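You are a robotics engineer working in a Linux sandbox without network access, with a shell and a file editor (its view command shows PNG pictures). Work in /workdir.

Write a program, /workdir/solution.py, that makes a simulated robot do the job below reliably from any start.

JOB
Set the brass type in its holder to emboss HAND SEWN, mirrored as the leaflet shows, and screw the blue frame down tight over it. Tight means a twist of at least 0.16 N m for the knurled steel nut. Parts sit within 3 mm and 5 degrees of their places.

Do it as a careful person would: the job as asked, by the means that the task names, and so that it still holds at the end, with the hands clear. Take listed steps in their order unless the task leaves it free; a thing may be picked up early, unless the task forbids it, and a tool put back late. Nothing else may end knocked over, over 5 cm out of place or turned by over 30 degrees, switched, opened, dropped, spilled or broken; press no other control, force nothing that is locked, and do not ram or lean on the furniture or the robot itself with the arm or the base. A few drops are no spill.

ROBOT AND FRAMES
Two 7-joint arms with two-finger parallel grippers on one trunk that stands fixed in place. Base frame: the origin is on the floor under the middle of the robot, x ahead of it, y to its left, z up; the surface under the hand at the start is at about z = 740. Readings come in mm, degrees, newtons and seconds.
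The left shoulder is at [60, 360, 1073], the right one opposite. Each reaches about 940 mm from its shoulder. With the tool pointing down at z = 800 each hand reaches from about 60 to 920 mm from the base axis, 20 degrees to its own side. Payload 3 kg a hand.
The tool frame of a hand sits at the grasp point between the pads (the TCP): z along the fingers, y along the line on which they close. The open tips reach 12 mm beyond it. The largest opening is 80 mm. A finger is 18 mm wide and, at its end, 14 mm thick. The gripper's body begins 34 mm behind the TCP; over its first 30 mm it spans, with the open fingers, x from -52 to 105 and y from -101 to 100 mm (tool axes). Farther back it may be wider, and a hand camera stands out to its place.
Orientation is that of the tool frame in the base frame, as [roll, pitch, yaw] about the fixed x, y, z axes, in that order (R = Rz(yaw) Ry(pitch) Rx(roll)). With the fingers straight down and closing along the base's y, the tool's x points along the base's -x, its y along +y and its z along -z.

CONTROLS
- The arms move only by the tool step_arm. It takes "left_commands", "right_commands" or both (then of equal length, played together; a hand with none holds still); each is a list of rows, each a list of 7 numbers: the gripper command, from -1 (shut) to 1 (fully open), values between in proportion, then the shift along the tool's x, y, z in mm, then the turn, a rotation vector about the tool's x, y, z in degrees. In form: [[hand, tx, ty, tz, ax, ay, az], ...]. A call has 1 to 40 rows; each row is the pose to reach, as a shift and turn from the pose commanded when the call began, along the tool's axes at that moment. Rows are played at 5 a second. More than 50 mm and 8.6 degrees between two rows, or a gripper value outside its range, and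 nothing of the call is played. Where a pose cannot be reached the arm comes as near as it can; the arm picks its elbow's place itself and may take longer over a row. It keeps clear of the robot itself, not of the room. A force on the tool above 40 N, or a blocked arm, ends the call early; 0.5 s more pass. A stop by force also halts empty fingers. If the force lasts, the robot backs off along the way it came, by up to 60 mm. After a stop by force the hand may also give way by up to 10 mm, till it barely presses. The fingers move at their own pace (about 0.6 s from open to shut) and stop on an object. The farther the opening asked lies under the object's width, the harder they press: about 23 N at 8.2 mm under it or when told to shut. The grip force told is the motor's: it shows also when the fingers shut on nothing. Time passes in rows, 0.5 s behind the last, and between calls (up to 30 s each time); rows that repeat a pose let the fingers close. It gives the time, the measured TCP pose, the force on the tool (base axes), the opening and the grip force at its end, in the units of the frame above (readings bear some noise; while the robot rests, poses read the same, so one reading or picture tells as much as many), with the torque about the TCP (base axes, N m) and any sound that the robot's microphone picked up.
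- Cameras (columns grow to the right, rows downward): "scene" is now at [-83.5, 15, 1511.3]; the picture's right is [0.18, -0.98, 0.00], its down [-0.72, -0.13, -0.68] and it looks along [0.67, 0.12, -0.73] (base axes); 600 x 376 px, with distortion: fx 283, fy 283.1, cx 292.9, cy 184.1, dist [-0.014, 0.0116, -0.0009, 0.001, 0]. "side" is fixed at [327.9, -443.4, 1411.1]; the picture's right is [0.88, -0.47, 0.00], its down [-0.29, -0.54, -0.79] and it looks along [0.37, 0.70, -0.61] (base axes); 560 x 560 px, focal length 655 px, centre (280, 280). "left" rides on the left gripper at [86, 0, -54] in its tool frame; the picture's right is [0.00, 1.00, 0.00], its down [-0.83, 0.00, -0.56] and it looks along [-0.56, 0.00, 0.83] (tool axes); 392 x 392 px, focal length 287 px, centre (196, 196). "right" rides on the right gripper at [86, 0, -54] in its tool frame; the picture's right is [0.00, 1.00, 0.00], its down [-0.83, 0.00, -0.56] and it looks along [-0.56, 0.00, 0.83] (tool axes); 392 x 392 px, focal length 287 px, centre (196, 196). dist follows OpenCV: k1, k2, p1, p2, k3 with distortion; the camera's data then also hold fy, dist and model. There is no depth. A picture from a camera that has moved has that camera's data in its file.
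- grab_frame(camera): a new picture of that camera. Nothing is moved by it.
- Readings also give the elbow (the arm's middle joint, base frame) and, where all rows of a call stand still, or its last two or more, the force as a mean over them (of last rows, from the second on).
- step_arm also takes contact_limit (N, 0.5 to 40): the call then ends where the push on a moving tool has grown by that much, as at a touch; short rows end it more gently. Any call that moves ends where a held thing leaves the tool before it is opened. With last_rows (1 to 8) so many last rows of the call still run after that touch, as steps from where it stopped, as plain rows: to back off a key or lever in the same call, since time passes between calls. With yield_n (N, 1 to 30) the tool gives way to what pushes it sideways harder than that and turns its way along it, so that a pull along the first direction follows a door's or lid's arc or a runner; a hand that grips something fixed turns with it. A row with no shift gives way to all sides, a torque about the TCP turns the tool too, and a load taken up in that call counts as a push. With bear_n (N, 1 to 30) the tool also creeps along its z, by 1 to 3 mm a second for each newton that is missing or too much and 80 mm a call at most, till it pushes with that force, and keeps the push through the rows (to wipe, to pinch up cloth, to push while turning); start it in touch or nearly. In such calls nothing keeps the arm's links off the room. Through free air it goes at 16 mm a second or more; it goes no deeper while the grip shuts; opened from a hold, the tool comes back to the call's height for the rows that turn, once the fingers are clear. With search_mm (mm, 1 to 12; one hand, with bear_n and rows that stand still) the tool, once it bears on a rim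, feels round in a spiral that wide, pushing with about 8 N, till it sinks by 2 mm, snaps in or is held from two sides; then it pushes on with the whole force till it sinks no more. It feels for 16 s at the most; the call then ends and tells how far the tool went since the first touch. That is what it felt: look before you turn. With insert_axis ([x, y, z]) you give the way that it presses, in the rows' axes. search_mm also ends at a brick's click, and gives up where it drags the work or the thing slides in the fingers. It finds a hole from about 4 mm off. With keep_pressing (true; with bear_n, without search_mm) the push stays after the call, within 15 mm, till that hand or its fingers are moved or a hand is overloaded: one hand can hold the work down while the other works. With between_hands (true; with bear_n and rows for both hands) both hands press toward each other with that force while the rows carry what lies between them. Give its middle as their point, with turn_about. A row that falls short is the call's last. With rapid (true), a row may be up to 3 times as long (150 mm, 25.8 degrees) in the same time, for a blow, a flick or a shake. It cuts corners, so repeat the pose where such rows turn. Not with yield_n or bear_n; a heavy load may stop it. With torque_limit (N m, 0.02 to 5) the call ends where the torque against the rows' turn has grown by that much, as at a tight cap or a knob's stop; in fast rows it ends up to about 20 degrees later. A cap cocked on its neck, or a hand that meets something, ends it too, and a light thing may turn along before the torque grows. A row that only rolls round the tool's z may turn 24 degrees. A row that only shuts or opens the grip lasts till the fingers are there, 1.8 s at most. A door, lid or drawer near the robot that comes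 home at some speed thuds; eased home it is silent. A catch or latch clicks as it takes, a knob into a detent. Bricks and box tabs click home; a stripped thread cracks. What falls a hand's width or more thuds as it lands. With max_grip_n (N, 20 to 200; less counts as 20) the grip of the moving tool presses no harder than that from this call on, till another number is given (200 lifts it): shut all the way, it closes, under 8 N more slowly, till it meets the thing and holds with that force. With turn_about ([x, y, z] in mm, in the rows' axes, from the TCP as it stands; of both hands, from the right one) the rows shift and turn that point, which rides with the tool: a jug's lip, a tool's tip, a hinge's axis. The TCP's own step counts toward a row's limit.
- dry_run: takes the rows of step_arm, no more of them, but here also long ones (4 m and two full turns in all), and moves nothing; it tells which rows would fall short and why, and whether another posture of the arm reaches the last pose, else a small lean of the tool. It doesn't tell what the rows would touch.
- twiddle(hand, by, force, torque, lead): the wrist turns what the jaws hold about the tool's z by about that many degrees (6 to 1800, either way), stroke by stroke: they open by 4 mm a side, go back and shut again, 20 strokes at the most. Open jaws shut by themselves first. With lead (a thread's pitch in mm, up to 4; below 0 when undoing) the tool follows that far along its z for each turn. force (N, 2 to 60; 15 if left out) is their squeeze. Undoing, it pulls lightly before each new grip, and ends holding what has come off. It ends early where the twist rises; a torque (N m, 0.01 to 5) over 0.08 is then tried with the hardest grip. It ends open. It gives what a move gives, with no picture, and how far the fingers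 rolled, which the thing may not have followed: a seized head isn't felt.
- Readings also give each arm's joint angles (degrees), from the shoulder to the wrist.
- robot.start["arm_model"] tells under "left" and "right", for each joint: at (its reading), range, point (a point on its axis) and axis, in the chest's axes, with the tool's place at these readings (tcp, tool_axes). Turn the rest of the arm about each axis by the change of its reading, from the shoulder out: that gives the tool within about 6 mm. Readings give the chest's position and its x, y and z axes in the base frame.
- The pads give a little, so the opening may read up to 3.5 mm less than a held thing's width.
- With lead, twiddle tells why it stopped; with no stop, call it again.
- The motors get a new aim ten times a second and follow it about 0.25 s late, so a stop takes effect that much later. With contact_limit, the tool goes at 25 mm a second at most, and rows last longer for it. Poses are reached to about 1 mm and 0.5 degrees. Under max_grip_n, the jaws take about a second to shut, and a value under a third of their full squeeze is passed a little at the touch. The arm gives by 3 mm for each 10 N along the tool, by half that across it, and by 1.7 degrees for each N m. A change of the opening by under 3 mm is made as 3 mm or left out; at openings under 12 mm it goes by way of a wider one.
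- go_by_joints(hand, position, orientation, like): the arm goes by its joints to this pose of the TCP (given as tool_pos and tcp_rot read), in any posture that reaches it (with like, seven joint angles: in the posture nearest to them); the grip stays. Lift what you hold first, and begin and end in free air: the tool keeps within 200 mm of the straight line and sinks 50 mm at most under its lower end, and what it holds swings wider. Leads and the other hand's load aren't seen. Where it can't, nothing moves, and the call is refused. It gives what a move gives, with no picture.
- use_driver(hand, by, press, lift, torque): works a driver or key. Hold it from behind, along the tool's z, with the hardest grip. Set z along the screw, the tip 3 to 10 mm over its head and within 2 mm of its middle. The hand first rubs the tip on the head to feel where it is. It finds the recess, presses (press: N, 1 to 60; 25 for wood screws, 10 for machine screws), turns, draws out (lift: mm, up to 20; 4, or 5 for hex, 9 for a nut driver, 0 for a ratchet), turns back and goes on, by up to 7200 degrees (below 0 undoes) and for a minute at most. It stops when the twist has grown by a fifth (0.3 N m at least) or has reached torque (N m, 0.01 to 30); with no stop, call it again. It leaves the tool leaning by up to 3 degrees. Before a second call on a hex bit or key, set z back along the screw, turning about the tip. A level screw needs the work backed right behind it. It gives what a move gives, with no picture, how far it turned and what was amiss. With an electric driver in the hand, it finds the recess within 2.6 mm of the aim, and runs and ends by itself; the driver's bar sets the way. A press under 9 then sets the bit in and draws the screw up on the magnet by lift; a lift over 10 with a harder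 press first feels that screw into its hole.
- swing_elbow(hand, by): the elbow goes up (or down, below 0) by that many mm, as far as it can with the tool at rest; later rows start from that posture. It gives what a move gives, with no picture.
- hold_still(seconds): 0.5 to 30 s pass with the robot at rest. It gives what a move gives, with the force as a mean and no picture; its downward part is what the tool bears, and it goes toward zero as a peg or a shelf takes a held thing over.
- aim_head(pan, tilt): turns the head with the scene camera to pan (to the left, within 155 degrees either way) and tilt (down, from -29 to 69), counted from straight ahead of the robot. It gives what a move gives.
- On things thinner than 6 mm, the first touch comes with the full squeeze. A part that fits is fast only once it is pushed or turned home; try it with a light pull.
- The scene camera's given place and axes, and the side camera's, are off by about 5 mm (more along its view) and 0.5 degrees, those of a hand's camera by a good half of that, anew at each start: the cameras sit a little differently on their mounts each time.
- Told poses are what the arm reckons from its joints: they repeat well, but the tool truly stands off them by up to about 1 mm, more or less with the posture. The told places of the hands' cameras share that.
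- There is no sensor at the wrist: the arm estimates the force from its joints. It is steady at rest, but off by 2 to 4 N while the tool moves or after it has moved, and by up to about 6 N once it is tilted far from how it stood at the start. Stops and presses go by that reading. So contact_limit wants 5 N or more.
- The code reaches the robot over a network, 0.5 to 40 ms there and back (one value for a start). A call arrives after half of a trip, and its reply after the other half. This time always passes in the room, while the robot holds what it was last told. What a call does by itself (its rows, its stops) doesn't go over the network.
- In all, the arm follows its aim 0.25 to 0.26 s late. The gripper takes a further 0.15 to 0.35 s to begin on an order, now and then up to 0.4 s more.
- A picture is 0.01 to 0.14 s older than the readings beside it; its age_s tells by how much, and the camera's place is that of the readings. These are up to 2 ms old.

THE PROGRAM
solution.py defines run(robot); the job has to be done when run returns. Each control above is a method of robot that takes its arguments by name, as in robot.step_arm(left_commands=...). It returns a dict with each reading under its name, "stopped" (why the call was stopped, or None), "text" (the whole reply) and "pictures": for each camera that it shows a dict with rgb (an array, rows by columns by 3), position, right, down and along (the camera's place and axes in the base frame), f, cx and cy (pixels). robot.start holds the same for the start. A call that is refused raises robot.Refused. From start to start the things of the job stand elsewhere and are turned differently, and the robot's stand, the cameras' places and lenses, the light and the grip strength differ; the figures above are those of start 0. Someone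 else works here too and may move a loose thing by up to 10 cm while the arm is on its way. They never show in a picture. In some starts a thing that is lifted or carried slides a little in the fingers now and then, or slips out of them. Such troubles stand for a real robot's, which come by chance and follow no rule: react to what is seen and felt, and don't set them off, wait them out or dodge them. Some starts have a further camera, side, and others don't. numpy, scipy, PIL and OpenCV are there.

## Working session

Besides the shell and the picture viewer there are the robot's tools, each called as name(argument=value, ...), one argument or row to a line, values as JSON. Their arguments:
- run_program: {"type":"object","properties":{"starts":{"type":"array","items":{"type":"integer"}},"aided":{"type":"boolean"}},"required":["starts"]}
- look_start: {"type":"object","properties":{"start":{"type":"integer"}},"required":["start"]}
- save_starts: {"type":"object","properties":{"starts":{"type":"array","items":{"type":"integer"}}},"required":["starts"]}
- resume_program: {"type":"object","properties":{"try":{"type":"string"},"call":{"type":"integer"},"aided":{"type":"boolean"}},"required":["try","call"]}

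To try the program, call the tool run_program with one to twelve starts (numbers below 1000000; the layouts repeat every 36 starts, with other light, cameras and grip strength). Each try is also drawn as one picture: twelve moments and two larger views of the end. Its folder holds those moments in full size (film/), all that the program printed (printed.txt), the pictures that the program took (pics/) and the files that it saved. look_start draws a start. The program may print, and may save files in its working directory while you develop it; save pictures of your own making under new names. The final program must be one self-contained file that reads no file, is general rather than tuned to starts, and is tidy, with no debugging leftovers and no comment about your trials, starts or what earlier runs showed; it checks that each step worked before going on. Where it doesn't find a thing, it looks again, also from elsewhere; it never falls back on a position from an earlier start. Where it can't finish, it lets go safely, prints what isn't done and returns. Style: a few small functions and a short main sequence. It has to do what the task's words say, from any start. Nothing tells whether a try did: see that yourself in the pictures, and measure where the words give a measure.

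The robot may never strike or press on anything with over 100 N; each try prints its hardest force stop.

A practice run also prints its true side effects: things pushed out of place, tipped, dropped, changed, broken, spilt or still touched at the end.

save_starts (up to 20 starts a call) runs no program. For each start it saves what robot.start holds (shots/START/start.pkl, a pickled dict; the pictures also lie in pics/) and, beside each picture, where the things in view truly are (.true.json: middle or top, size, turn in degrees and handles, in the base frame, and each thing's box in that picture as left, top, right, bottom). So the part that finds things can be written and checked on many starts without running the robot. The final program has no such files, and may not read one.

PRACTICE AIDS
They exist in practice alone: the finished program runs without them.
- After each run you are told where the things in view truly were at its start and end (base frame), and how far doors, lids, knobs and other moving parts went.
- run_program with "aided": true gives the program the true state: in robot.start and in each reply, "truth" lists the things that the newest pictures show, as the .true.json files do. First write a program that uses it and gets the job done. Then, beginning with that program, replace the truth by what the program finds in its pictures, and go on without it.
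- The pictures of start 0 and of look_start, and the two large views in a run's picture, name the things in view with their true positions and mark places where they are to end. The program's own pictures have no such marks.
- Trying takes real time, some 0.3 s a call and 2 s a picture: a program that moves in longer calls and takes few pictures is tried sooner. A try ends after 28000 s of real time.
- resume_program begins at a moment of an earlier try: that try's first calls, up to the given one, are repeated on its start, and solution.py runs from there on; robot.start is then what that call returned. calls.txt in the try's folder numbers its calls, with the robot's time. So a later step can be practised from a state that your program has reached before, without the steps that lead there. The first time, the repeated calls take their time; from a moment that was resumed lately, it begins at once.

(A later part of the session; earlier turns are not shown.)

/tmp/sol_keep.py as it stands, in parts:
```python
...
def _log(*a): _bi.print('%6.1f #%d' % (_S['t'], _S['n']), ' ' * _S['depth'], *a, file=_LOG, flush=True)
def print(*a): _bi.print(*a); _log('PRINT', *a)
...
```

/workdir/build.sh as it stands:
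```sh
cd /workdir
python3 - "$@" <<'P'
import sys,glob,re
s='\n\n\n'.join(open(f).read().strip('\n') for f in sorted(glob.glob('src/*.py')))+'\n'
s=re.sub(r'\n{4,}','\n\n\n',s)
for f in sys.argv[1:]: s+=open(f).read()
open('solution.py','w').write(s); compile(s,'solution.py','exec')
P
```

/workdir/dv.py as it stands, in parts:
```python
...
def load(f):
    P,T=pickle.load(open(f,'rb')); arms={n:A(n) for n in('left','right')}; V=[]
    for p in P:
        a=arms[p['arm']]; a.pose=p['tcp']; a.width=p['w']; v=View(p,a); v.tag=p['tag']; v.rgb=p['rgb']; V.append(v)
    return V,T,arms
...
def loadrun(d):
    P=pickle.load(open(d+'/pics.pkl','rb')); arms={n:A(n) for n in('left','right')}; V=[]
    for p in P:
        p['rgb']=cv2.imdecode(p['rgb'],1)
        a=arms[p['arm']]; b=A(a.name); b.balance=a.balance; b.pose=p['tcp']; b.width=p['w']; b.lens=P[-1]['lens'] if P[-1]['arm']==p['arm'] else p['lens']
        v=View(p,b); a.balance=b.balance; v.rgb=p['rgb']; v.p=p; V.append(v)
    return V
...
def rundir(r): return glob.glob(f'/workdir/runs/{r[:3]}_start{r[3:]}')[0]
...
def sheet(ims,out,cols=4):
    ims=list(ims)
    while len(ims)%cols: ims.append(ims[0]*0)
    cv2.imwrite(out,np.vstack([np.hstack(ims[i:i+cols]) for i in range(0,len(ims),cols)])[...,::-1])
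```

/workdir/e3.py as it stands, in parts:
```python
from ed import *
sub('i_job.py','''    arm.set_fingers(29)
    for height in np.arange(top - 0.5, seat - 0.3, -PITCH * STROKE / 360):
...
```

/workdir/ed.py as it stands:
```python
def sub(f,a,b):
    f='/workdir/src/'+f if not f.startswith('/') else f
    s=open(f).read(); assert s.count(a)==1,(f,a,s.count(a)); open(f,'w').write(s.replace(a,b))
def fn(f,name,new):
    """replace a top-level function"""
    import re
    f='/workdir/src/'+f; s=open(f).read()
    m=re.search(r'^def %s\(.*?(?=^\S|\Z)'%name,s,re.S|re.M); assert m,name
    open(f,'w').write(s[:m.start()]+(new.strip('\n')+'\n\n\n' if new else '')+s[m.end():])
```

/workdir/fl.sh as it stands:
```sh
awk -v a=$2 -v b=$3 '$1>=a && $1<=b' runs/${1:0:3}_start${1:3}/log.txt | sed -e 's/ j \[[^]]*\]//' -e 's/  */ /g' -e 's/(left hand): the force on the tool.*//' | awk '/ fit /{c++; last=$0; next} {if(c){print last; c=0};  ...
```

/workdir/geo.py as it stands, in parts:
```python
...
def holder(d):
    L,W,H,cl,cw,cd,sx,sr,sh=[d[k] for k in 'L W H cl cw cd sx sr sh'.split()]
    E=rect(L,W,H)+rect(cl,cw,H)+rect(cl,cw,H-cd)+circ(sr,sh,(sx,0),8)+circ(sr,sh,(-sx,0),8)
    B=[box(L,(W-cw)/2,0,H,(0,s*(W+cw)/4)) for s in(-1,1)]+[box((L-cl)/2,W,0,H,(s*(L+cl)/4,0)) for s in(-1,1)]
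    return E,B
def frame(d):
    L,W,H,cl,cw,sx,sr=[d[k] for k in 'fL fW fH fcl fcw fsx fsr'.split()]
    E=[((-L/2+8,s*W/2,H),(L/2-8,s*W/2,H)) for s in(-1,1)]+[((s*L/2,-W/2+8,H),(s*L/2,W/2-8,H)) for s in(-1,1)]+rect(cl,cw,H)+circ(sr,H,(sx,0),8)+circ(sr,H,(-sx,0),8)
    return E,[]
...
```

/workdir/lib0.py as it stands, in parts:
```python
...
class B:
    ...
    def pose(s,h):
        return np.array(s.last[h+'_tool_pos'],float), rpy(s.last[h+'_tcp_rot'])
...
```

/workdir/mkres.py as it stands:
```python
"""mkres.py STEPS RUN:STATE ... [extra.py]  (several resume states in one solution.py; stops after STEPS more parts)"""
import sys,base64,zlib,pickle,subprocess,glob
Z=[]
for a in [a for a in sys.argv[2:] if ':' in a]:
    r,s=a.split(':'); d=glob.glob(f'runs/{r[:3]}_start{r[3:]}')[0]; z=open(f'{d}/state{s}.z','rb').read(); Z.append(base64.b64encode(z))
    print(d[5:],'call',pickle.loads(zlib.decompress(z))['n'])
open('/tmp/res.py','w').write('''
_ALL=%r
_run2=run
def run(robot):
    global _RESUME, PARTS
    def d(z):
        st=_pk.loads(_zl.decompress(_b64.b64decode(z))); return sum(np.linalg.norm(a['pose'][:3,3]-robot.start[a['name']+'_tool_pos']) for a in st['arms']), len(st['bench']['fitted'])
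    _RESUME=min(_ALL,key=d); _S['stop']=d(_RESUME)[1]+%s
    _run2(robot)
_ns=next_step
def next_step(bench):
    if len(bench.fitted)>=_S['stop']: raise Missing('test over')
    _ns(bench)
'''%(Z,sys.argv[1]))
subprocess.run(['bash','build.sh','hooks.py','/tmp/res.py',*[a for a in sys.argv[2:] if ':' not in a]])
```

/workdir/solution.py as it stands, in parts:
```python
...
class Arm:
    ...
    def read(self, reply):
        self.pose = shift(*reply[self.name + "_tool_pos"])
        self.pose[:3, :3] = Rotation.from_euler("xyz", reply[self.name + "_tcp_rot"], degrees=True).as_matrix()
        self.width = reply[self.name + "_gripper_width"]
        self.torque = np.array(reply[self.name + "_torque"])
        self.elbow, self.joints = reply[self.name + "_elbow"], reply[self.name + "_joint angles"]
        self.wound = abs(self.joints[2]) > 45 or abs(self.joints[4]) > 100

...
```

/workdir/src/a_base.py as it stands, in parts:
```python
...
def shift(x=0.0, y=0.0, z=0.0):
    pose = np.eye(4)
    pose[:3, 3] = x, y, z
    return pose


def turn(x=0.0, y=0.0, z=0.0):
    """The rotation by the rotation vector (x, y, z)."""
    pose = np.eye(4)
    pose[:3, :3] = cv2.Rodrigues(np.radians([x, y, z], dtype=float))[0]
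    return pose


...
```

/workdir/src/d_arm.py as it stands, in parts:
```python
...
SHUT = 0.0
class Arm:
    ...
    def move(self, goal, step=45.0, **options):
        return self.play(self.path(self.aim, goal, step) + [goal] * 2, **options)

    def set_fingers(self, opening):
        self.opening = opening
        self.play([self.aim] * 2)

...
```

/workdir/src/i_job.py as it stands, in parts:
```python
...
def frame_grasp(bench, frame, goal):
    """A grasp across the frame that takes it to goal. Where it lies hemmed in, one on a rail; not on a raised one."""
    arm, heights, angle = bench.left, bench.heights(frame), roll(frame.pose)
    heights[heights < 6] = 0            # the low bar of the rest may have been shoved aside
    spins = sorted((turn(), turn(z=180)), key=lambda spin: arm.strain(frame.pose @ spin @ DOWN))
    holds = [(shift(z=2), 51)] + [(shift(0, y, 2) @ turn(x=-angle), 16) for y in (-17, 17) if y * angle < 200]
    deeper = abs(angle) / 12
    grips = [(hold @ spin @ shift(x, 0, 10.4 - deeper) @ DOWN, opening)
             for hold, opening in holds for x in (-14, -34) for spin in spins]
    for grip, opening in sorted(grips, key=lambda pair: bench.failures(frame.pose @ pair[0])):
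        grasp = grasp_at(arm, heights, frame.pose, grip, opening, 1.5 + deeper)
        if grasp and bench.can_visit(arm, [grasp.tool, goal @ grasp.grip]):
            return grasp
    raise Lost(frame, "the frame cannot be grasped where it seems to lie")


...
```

```bash
cd /workdir && cat > exp6.py <<'E'

_ns6=next_step
def next_step(bench):
    if bench.frame_rest is None and not _RESUME: bench.frame_rest=bench.frame.pose
    _ns6(bench)
_sf6=set_frame
def set_frame(bench):
    if bench.frame_rest is None: bench.frame_rest=bench.frame.pose
    _sf6(bench)
_hover6=hover; _OFF=[(0,45),(2,35),(-3,25),(0,17),(4,10),(0,4),(0,-6)]
def hover(bench, place, above):
    arm=bench.left; v=_hover6(bench,place,above)
    if arm.load.name=='frame' and _OFF:
        x,y=_OFF.pop(0); s=np.sign(above[1])
        goal=lambda d: bench.holder.pose@shift(x,s*(y+d),45)@place@arm.grip
        arm.move(goal(25)); _log('INJECT',x,y); arm.opening=56
        arm.move(goal(0),12); arm.set_fingers(SHUT)
    return v
E
python3 mkres.py 1 049293:12 049300:12 exp6.py
```

```text
049_start293 call 380
049_start300 call 357
```

resume_program(
  try="049_start293",
  call=380,
  aided=true,
)

```text
start 293: the program ran to its end; ended at 1240 s after 384 calls; force stops 0; side effects: none; picture: runs/055_start293/film.png
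truly, at the start (base frame, mm): type holder middle [652.0, 100.0, 758.0], turned -90.0 degrees; diamond type block middle [653.0, 506.0, 756.0], turned -105.0 degrees; letter n type block middle [757.0, 276.0, 756.0], turned -132.0 degrees; letter w type block middle [422.0, 314.0, 756.0], turned -169.0 degrees; letter e type block middle [350.0, -141.0, 756.0], turned -100.0 degrees; letter s type block middle [673.0, 392.0, 764.0], turned -177.0 degrees; blank space block middle [805.0, 335.0, 753.0], turned -113.0 degrees; letter d type block middle [647.0, -224.0, 764.0], turned 93.0 degrees; letter n type block middle [484.0, 406.0, 748.0], turned 144.0 degrees; letter a type block middle [742.0, -164.0, 756.0], turned -165.0 degrees; letter h type block middle [444.0, -32.0, 756.0], turned 111.0 degrees; diamond type block middle [481.0, -116.0, 747.0], turned -44.0 degrees; blue clamp frame middle [515.0, 100.0, 756.0], turned -90.0 degrees; knurled steel nut middle [646.0, -154.0, 753.0], turned -161.0 degrees; knurled steel nut middle [758.0, -22.0, 745.0], turned -33.0 degrees; letter m type block middle [537.0, -164.0, 764.0], turned -90.0 degrees
truly, at the end (base frame, mm): type holder middle [652.0, 100.0, 758.0], turned -90.0 degrees; diamond type block middle [605.0, 186.0, 768.0], turned -90.0 degrees; letter n type block middle [605.0, 170.0, 768.0], turned 90.0 degrees; letter w type block middle [605.0, 150.0, 768.0], turned -90.0 degrees; letter e type block middle [605.0, 129.0, 768.0], turned -90.0 degrees; letter s type block middle [605.0, 114.0, 768.0], turned -90.0 degrees; blank space block middle [605.0, 100.0, 765.0], turned -90.0 degrees; letter d type block middle [605.0, 85.0, 768.0], turned -90.0 degrees; letter n type block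 middle [605.0, 68.0, 768.0], turned -90.0 degrees; letter a type block middle [605.0, 50.0, 768.0], turned -90.0 degrees; letter h type block middle [605.0, 32.0, 768.0], turned 90.0 degrees; diamond type block middle [605.0, 15.0, 768.0], turned 90.0 degrees; blue clamp frame middle [605.0, 99.0, 765.0], turned -90.0 degrees; knurled steel nut middle [646.0, -154.0, 753.0], turned -161.0 degrees; knurled steel nut middle [758.0, -22.0, 745.0], turned -33.0 degrees; bare handle rod middle [565.0, -620.0, 860.0], turned -90.0 degrees
Setting right: the frame slipped out of the fingers
Setting right: the frame is held by one rail, and has to go back to its rest
Setting right: the frame slipped out of the fingers
Setting right: the frame is held by one rail, and has to go back to its rest
Setting right: the frame slipped out of the fingers
Setting right: the frame is held by one rail, and has to go back to its rest
Setting right: the frame slipped out of the fingers
Setting right: the frame is held by one rail, and has to go back to its rest
Setting right: the frame slipped out of the fingers
Setting right: the frame is held by one rail, and has to go back to its rest
Setting right: the frame slipped out of the fingers
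Setting right: the frame slipped out of the fingers
Setting right: the frame is held by one rail, and has to go back to its rest
Setting right: the frame is held by one rail, and has to go back to its rest
Setting right: the frame is held by one rail, and has to go back to its rest
Setting right: the frame is held by one rail, and has to go back to its rest
Setting right: the frame is held by one rail, and has to go back to its rest
Setting right: the frame is held by one rail, and has to go back to its rest
Setting right: the frame slipped out of the fingers
Setting right: the frame is held by one rail, and has to go back to its rest
Setting right: the frame slipped out of the fingers
Setting right: the frame is held by one rail, and has to go back to its rest
Stopped, as test over. Not in place: nut, nut
t 1240.3 calls 764 pics 82 cpu 81
```

resume_program(
  try="049_start300",
  call=357,
  aided=true,
)

```text
start 300: the program ran to its end; ended at 1241 s after 396 calls; force stops 0; side effects: none; picture: runs/056_start300/film.png
truly, at the start (base frame, mm): type holder middle [631.0, 133.0, 758.0], turned -90.0 degrees; diamond type block middle [774.0, 209.0, 756.0], turned 93.0 degrees; letter n type block middle [756.0, 339.0, 756.0], turned -82.0 degrees; letter w type block middle [534.0, 539.0, 756.0], turned 158.0 degrees; letter e type block middle [470.0, -123.0, 756.0], turned 5.0 degrees; letter s type block middle [350.0, 225.0, 756.0], turned -143.0 degrees; blank space block middle [463.0, 279.0, 753.0], turned 162.0 degrees; letter d type block middle [564.0, -170.0, 764.0], turned 162.0 degrees; letter n type block middle [660.0, 455.0, 764.0], turned 94.0 degrees; letter a type block middle [782.0, -72.0, 756.0], turned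 116.0 degrees; letter h type block middle [636.0, 523.0, 756.0], turned 4.0 degrees; diamond type block middle [448.0, 8.0, 756.0], turned -32.0 degrees; blue clamp frame middle [515.0, 137.0, 756.0], turned -90.0 degrees; knurled steel nut middle [719.0, -98.0, 745.0], turned 74.0 degrees; knurled steel nut middle [594.0, -246.0, 745.0], turned 81.0 degrees; letter m type block middle [545.0, -105.0, 764.0], turned -90.0 degrees
truly, at the end (base frame, mm): type holder middle [631.0, 133.0, 758.0], turned -90.0 degrees; diamond type block middle [585.0, 47.0, 768.0], turned -90.0 degrees; letter n type block middle [584.0, 100.0, 768.0], turned 91.0 degrees; letter w type block middle [584.0, 182.0, 768.0], turned -90.0 degrees; letter e type block middle [584.0, 162.0, 768.0], turned -90.0 degrees; letter s type block middle [584.0, 146.0, 768.0], turned -90.0 degrees; blank space block middle [584.0, 132.0, 765.0], turned 90.0 degrees; letter d type block middle [584.0, 117.0, 768.0], turned -90.0 degrees; letter n type block middle [584.0, 203.0, 768.0], turned 90.0 degrees; letter a type block middle [585.0, 82.0, 768.0], turned -90.0 degrees; letter h type block middle [585.0, 64.0, 768.0], turned -90.0 degrees; diamond type block middle [584.0, 218.0, 768.0], turned -90.0 degrees; blue clamp frame middle [543.0, 122.0, 755.0], turned -90.0 degrees; knurled steel nut middle [719.0, -98.0, 745.0], turned 74.0 degrees; knurled steel nut middle [594.0, -246.0, 745.0], turned 81.0 degrees; bare handle rod middle [565.0, -570.0, 860.0], turned -90.0 degrees
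Setting right: the frame slipped out of the fingers
Setting right: the frame is held by one rail, and has to go back to its rest
Setting right: the frame slipped out of the fingers
Setting right: the frame is held by one rail, and has to go back to its rest
Setting right: the frame slipped out of the fingers
Setting right: the frame is held by one rail, and has to go back to its rest
Setting right: the frame slipped out of the fingers
Setting right: the fingers met something on their way to the frame
Setting right: the fingers met something on their way to the frame
Setting right: the frame is no longer where it was
Setting right: the fingers met something on their way to the frame
Setting right: the fingers met something on their way to the frame
Setting right: the fingers met something on their way to the frame
Setting right: the fingers met something on their way to the frame
Setting right: the frame is no longer where it was
Setting right: the fingers met something on their way to the frame
Setting right: the fingers met something on their way to the frame
Setting right: the fingers met something on their way to the frame
Setting right: the fingers met something on their way to the frame
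Setting right: the frame cannot be grasped where it seems to lie
Setting right: the fingers met something on their way to the frame
Setting right: the fingers met something on their way to the frame
Setting right: the fingers met something on their way to the frame
Setting right: the fingers met something on their way to the frame
Setting right: the frame cannot be grasped where it seems to lie
Setting right: the fingers met something on their way to the frame
Setting right: the fingers met something on their way to the frame
Setting right: the fingers met something on their way to the frame
Setting right: the fingers met something on their way to the frame
Setting right: the frame cannot be grasped where it seems to lie
Setting right: the fingers met something on their way to the frame
Stopped, as it went wrong time and again. Not in place: frame, nut, nut
t 1240.6 calls 753 pics 95 cpu 112
```

```bash
cd /workdir && for r in 055293 056300; do echo == $r; bash fl.sh $r 0 2000 230 | grep "INJECT\|find_fallen_frame ->\|take frame\|blue cla\|PRINT\|contact_limit': 12" | sed -e 's/PRINT Setting right://' -e 's/moved \[[^]]*\] \[[^]]*\]//' -e "s/{'contact_limit': 12}//" -e 's/F \[[^]]*\] Tz [-0-9.]*//' | cut -c1-165 | awk -v r=$r '(r=="055293" && $1>870 && $1<1110 && !/ \. l /) || (r=="056300" && $1>720 && $1<900)'; done
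```

```text
== 055293
 875.2 #537 find_fallen_frame -> frame<[516.2 99.5 14. ] y-90.2 t0.0>
 886.2 #543 take frame<[516.2 99.5 14. ] y-90.2 t0.0> G(left <[516.2 113.5 26.4] y89.8 t180.0> o51)
 888.5 #545 fit <[516.5 99.7 14. ] y-90.2 t0.0> met 0.67  [('blue cla', [518.0, 99.0, 756.0], -90.0, 180)]
 896.6 #550 INJECT 4 10
 899.7 #552  the frame slipped out of the fingers
 906.9 #559 find_fallen_frame -> frame<[530.3 96.6 8.1] y-93.3 t3.8>
 906.9 #560 take frame<[530.3 96.6 8.1] y-93.3 t3.8> G(left <[531.6 111.2 19.5] y86.7 t176.2> o51)
 913.6 #562 fit <[530.3 96.8 8.1] y-93.4 t3.8> met 0.70  [('blue cla', [532.0, 97.0, 751.0], -93.0, 3)]
 920.9 #567 INJECT 0 4
 924.1 #569  the frame slipped out of the fingers
 933.2 #576 find_fallen_frame -> frame<[537.2 97.7 0. ] y-89.7 t0.0>
 933.2 #577 take frame<[537.2 97.7 0. ] y-89.7 t0.0> G(left <[520.1 111.6 13.2] y90.3 t180.0> o16)
 941.2 #579 fit <[537.5 98.5 0. ] y-89.6 t0.0> met 0.70  [('blue cla', [539.0, 98.0, 742.0], -90.0, 180)]
 945.5 #581  the frame is held by one rail, and has to go back to its rest
 958.0 #590 find_fallen_frame -> frame<[513.1 98. 11.9] y-89.3 t23.2>
 968.6 #596 take frame<[513.1 98. 11.9] y-89.3 t23.2> G(left <[529.4 112.2 15.2] y90.7 t179.0> o16)
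 970.8 #598 fit <[513.5 98.2 11.9] y-89.2 t23.2> met 0.85  [('blue cla', [515.0, 98.0, 754.0], -89.0, 157)]
 975.1 #600  the frame is held by one rail, and has to go back to its rest
 995.3 #611 find_fallen_frame -> frame<[512.1 99.9 11.6] y-89.1 t28.1>
1012.7 #619 take frame<[512.1 99.9 11.6] y-89.1 t28.1> G(left <[527.8 114.2 13.4] y90.9 t178.8> o16)
1015.0 #621 fit <[512.2 99.6 11.6] y-88.6 t28.1> met 0.53  [('blue cla', [514.0, 100.0, 753.0], -89.0, 157)]
1019.2 #623  the frame is held by one rail, and has to go back to its rest
1031.0 #632 find_fallen_frame -> frame<[511.6 99.8 10.6] y-87.4 t23.4>
1041.8 #638 take frame<[511.6 99.8 10.6] y-87.4 t23.4> G(left <[527.4 114.6 14. ] y92.6 t179.6> o16)
1044.0 #640 fit <[512.1 99.8 10.6] y-87.4 t23.4> met 0.80  [('blue cla', [514.0, 100.0, 752.0], -88.0, 157)]
1048.3 #642  the frame is held by one rail, and has to go back to its rest
1060.4 #651 find_fallen_frame -> frame<[512.8 99.8 9.6] y-87.3 t21.4>
1071.0 #657 take frame<[512.8 99.8 9.6] y-87.3 t21.4> G(left <[528.7 114.6 13.8] y92.7 t179.5> o16)
1073.2 #659 fit <[512.9 99.7 9.6] y-87.2 t21.4> met 0.81  [('blue cla', [515.0, 100.0, 752.0], -87.0, 158)]
1077.4 #661  the frame is held by one rail, and has to go back to its rest
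1091.1 #670 find_fallen_frame -> frame<[512.4 99.5 9.3] y-85.6 t22.1>
1102.7 #676 take frame<[512.4 99.5 9.3] y-85.6 t22.1> G(left <[527.8 114.8 13.2] y94.4 t179.8> o16)
1104.9 #678 fit <[512.9 99.5 9.3] y-85.6 t22.1> met 0.83  [('blue cla', [515.0, 100.0, 751.0], -86.0, 158)]
1109.2 #680  the frame is held by one rail, and has to go back to its rest
== 056300
 721.4 #434 take frame<[516.9 137.2 14. ] y-90.2 t0.0> G(left <[517. 151.2 26.4] y89.8 t180.0> o51)
 723.6 #436 fit <[516.5 136.7 14. ] y-90.0 t0.0> met 0.74  [('blue cla', [515.0, 137.0, 756.0], -90.0, 0), ('frame re', [517.0, 137.0, 747.0], -90.0, 0)]
 726.5 #437 . l 8  [517.2 150.5 765.8]  w 51.1 0.1 
 731.3 #441 INJECT -3 25
 734.5 #443  the frame slipped out of the fingers
 742.4 #450 find_fallen_frame -> frame<[545. 135.6 19.3] y-89.4 t13.8>
 742.4 #451 take frame<[545. 135.6 19.3] y-89.4 t13.8> G(left <[527.6 169.3 26.6] y90.6 t179.7> o16)
 749.5 #453 fit <[544.1 135.6 19.3] y-89.3 t13.8> met 0.78  [('blue cla', [542.0, 136.0, 762.0], -89.0, 14)]
 752.5 #454 . l 8  [526.6 169.6 767.3]  w 16.4 0.0 
 753.8 #455  the frame is held by one rail, and has to go back to its rest
 765.9 #464 find_fallen_frame -> frame<[518.1 135.5 14. ] y-90.1 t0.0>
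 776.2 #470 take frame<[518.1 135.5 14. ] y-90.1 t0.0> G(left <[518.2 149.5 26.4] y89.9 t180.0> o51)
 778.4 #472 fit <[516.6 135.9 14. ] y-90.1 t0.0> met 0.74  [('blue cla', [515.0, 136.0, 756.0], -90.0, 0), ('frame re', [518.0, 137.0, 747.0], -90.0, 0)]
 781.3 #473 . l 8  [516.5 149.1 766.2]  w 51.1 0.0 
 785.6 #477 INJECT 0 17
 788.4 #479  the frame slipped out of the fingers
 797.3 #486 find_fallen_frame -> frame<[542.5 127.6 12.5] y-89.7 t34.0>
 797.3 #487 take frame<[542.5 127.6 12.5] y-89.7 t34.0> G(left <[527.2 141.5 13.2] y90.3 t179.7> o16)
 805.2 #489 fit <[542.2 127.5 12.5] y-89.7 t34.0> met 0.83  [('blue cla', [540.0, 128.0, 754.0], -90.0, 33)]
 807.3 #490 . l 8  [527.2 140.5 775.5]  w 16.0 0.1 stopped in row 4 
 807.3 #490  the fingers met something on their way to the frame
 814.6 #497 find_fallen_frame -> frame<[547.5 125.7 12.4] y-89.7 t31.1>
 814.6 #498 take frame<[547.5 125.7 12.4] y-89.7 t31.1> G(left <[531.8 159.6 13.3] y90.3 t179.7> o16)
 821.2 #500 fit <[545.7 126.2 12.4] y-89.7 t31.1> met 0.71  [('blue cla', [543.0, 127.0, 755.0], -90.0, 35)]
 823.4 #501 . l 8  [531.5 159.9 777.7]  w 15.6 0.0 stopped in row 4 
 823.4 #501  the fingers met something on their way to the frame
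 837.7 #510 find_fallen_frame -> frame<[551. 127.3 14.5] y-89.8 t12.1>
 846.0 #513 take frame<[551. 127.3 14.5] y-89.8 t12.1> G(left <[533.9 141.2 22.2] y90.2 t179.8> o16)
 850.1 #515 fit <[550.7 126.9 14.5] y-90.2 t12.1> met 0.26  [('blue cla', [542.0, 127.0, 754.0], -90.0, 34)]
 850.1 #515  the frame is no longer where it was
 857.8 #522 find_fallen_frame -> frame<[545.1 127.1 13.2] y-89.6 t33.4>
 857.8 #523 take frame<[545.1 127.1 13.2] y-89.6 t33.4> G(left <[529.6 161. 13.4] y90.4 t179.6> o16)
 864.9 #525 fit <[544.1 127.2 13.2] y-89.8 t33.4> met 0.76  [('blue cla', [542.0, 127.0, 754.0], -90.0, 34)]
 867.0 #526 . l 8  [529.7 161.6 777. ]  w 16.0 0.0 stopped in row 4 
 867.0 #526  the fingers met something on their way to the frame
 874.3 #533 find_fallen_frame -> frame<[545.2 126.1 13. ] y-89.7 t30.6>
 874.3 #534 take frame<[545.2 126.1 13. ] y-89.7 t30.6> G(left <[529.4 140. 13.9] y90.3 t179.9> o16)
 880.9 #536 fit <[543.9 126.1 13. ] y-89.6 t30.6> met 0.73  [('blue cla', [541.0, 126.0, 754.0], -90.0, 34)]
 883.0 #537 . l 8  [529.5 140. 776.8]  w 16.4 0.1 stopped in row 4 
 883.0 #537  the fingers met something on their way to the frame
 892.1 #544 find_fallen_frame -> frame<[544.1 126. 13.4] y-89.8 t35.6>
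 892.1 #545 take frame<[544.1 126. 13.4] y-89.8 t35.6> G(left <[529. 159.9 13.2] y90.2 t179.9> o16)
 899.9 #547 fit <[543.8 125.9 13.4] y-89.6 t35.6> met 0.90  [('blue cla', [542.0, 126.0, 754.0], -90.0, 34)]
```

```bash
cd /workdir && export OMP_NUM_THREADS=1 OPENBLAS_NUM_THREADS=1 && python3 - <<'E'
from ed import *
sub('i_job.py','''    holds = [(shift(z=2), 51)] + [(shift(0, y, 2) @ turn(x=-angle), 16) for y in (-17, 17) if y * angle < 200]
    deeper = abs(angle) / 12
''','''    rails = [shift(0, y, 2) @ turn(x=-angle) @ shift(y=-angle / 12) for y in (-17, 17) if y * angle < 200]
    holds, deeper = [(shift(z=2), 51)] + [(rail, 16) for rail in rails], abs(angle) / 12
''')
E
python3 - <<'E'
from dv import *
d=rundir('055293'); P=pickle.load(open(d+'/pics.pkl','rb'))
L=[(k,t['tilt'],t['centre']) for k,p in enumerate(P) for t in p['truth'] if 'blue' in t['name'] and p['w']>50 and p['w']<52]
print(L)
ks=[next(k for k,t,c in L if t<2),next(k for k,t,c in L if t>178)]
ks+=[k-1 for k,t,c in L if t>178][:1]
ims=[]
for k in ks:
    im=cv2.resize(cv2.imdecode(P[k]['rgb'],1),(600,600),interpolation=cv2.INTER_CUBIC); cv2.putText(im,str(k),(2,14),0,.5,(255,0,0)); ims.append(im)
sheet(ims,'v42.png',3)
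E
bash fl.sh 055293 0 2000 230 | grep "INJECT\|blue cla" | grep -A1 INJECT | grep -o "INJECT.*\|\[('blue cla[^)]*)"; bash fl.sh 056300 0 2000 230 | grep "INJECT\|blue cla" | grep -A1 INJECT | grep -o "INJECT.*\|\[('blue cla[^)]*)"
```

```text
[(0, 0, [515.0, 100.0, 756.0]), (11, 180, [514.0, 100.0, 756.0]), (19, 180, [514.0, 99.0, 756.0]), (27, 180, [514.0, 99.0, 756.0]), (35, 180, [518.0, 99.0, 756.0]), (39, 3, [532.0, 97.0, 751.0]), (67, 177, [517.0, 99.0, 751.0]), (78, 177, [514.0, 100.0, 751.0])]
INJECT 0 45
[('blue cla', [555.0, 98.0, 742.0], -90.0, 180)
INJECT 2 35
[('blue cla', [557.0, 97.0, 742.0], -90.0, 180)
INJECT -3 25
[('blue cla', [514.0, 99.0, 756.0], -90.0, 180)
INJECT 0 17
[('blue cla', [560.0, 101.0, 754.0], -90.0, 148)
INJECT 4 10
[('blue cla', [532.0, 97.0, 751.0], -93.0, 3)
INJECT 0 4
[('blue cla', [539.0, 98.0, 742.0], -90.0, 180)
INJECT 0 -6
[('blue cla', [556.0, 102.0, 742.0], -90.0, 180)
INJECT 0 45
[('blue cla', [521.0, 131.0, 756.0], -89.0, 0)
INJECT 2 35
[('blue cla', [535.0, 131.0, 756.0], -90.0, 0)
INJECT -3 25
[('blue cla', [542.0, 136.0, 762.0], -89.0, 14)
INJECT 0 17
[('blue cla', [540.0, 128.0, 754.0], -90.0, 33)
```

View /workdir/v42.png

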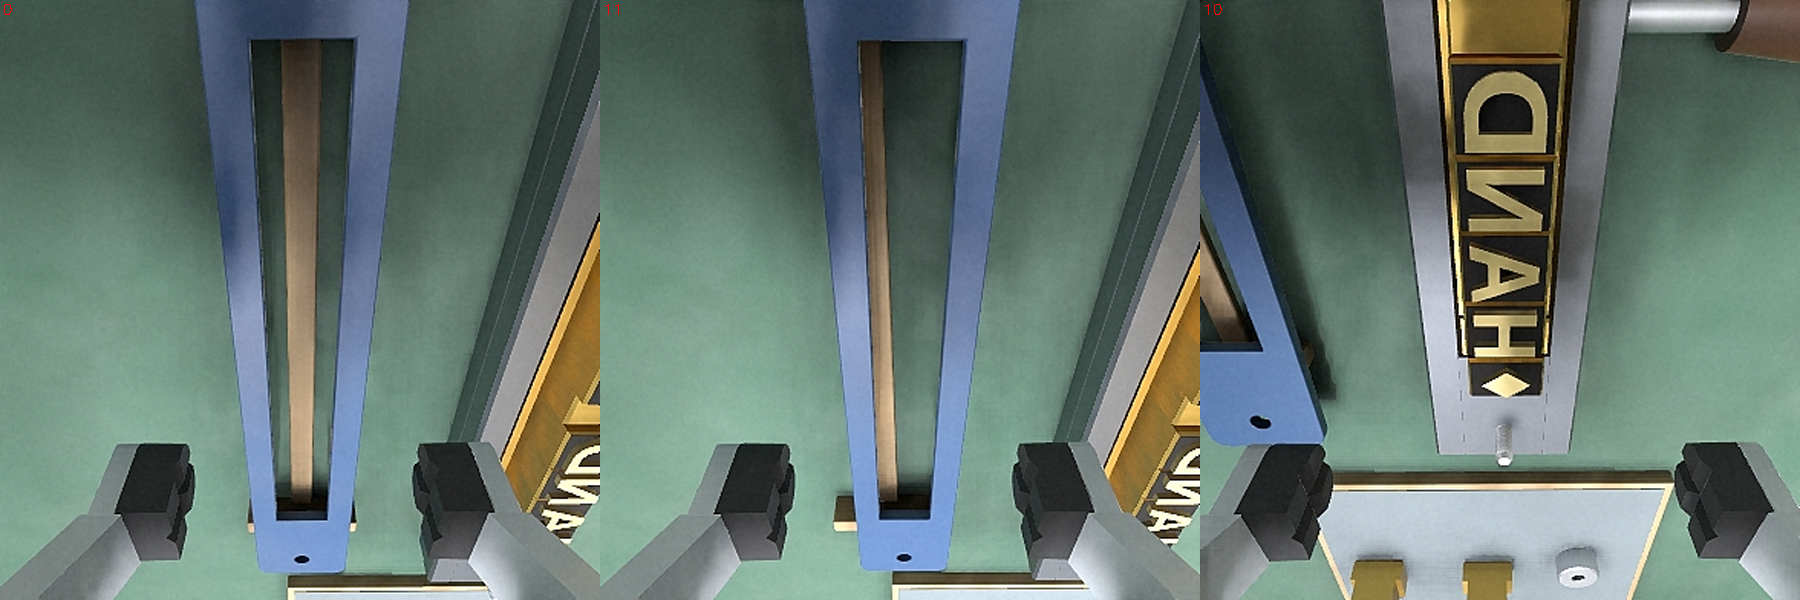

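```bash
cd /workdir && sed -i 's/_OFF=\[.*\]/_OFF=[(0,17),(4,10),(0,4),(0,-6),(2,0)]/' exp6.py && python3 mkres.py 1 049300:12 exp6.py
```

```text
049_start300 call 357
```

resume_program(
  try="049_start300",
  call=357,
  aided=true,
)

```text
start 300: the program ran to its end; ended at 894 s after 189 calls; force stops 0; side effects: none; picture: runs/057_start300/film.png
truly, at the start (base frame, mm): type holder middle [631.0, 133.0, 758.0], turned -90.0 degrees; diamond type block middle [774.0, 209.0, 756.0], turned 93.0 degrees; letter n type block middle [756.0, 339.0, 756.0], turned -82.0 degrees; letter w type block middle [534.0, 539.0, 756.0], turned 158.0 degrees; letter e type block middle [470.0, -123.0, 756.0], turned 5.0 degrees; letter s type block middle [350.0, 225.0, 756.0], turned -143.0 degrees; blank space block middle [463.0, 279.0, 753.0], turned 162.0 degrees; letter d type block middle [564.0, -170.0, 764.0], turned 162.0 degrees; letter n type block middle [660.0, 455.0, 764.0], turned 94.0 degrees; letter a type block middle [782.0, -72.0, 756.0], turned 116.0 degrees; letter h type block middle [636.0, 523.0, 756.0], turned 4.0 degrees; diamond type block middle [448.0, 8.0, 756.0], turned -32.0 degrees; blue clamp frame middle [515.0, 137.0, 756.0], turned -90.0 degrees; knurled steel nut middle [719.0, -98.0, 745.0], turned 74.0 degrees; knurled steel nut middle [594.0, -246.0, 745.0], turned 81.0 degrees; letter m type block middle [545.0, -105.0, 764.0], turned -90.0 degrees
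truly, at the end (base frame, mm): type holder middle [631.0, 133.0, 758.0], turned -90.0 degrees; diamond type block middle [585.0, 48.0, 768.0], turned -89.0 degrees; letter n type block middle [584.0, 100.0, 768.0], turned 90.0 degrees; letter w type block middle [584.0, 182.0, 768.0], turned -90.0 degrees; letter e type block middle [584.0, 162.0, 768.0], turned -90.0 degrees; letter s type block middle [584.0, 146.0, 768.0], turned -90.0 degrees; blank space block middle [584.0, 132.0, 765.0], turned 90.0 degrees; letter d type block middle [584.0, 117.0, 768.0], turned -90.0 degrees; letter n type block middle [584.0, 203.0, 768.0], turned 90.0 degrees; letter a type block middle [584.0, 83.0, 768.0], turned -90.0 degrees; letter h type block middle [584.0, 65.0, 768.0], turned -90.0 degrees; diamond type block middle [583.0, 218.0, 768.0], turned -90.0 degrees; blue clamp frame middle [585.0, 132.0, 765.0], turned -90.0 degrees; knurled steel nut middle [719.0, -98.0, 745.0], turned 74.0 degrees; knurled steel nut middle [594.0, -246.0, 745.0], turned 81.0 degrees; bare handle rod middle [565.0, -570.0, 860.0], turned -90.0 degrees
Setting right: the frame slipped out of the fingers
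Setting right: the frame is held by one rail, and has to go back to its rest
Setting right: the frame slipped out of the fingers
Setting right: the frame is held by one rail, and has to go back to its rest
Setting right: the frame slipped out of the fingers
Setting right: the frame is held by one rail, and has to go back to its rest
Setting right: the frame slipped out of the fingers
Setting right: the frame slipped out of the fingers
Setting right: the frame is held by one rail, and has to go back to its rest
Stopped, as test over. Not in place: nut, nut
t 893.7 calls 546 pics 40 cpu 33
```

```bash
cd /workdir && cp -r src src_bak_058 && bash build.sh && wc -l solution.py && awk 'length>120' solution.py; python3 -m pyflakes solution.py 2>&1 | head; python3 - <<'E'
import ast,re
s=open('solution.py').read(); t=ast.parse(s)
names=[n.name for n in ast.walk(t) if isinstance(n,(ast.FunctionDef,ast.ClassDef))]
for n in t.body:
    if isinstance(n,ast.Assign):
        names+=[x.id for tg in n.targets for x in ast.walk(tg) if isinstance(x,ast.Name)]
print('unused',[n for n in names if len(re.findall(r'\b'+n+r'\b',s))<2])
print('longest',sorted([(n.end_lineno-n.lineno+1,n.name) for n in ast.walk(t) if isinstance(n,ast.FunctionDef)])[-6:])
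print(re.findall(r'.*(?:open\(|truth|pickle|debug|trial|layout).*',s))
E
grep -n "print(" solution.py
```

```text
1609 solution.py
python3.13: No module named pyflakes
unused []
longest [(18, 'screw_nut'), (18, 'slide_out'), (22, '__init__'), (25, 'set_block'), (27, 'calibrate'), (29, 'find_edges')]
[]
1592:            print("Setting right:", trouble)
1604:        print(f"Stopped, as {trouble}. Not in place:", ", ".join(bench.needed))
```

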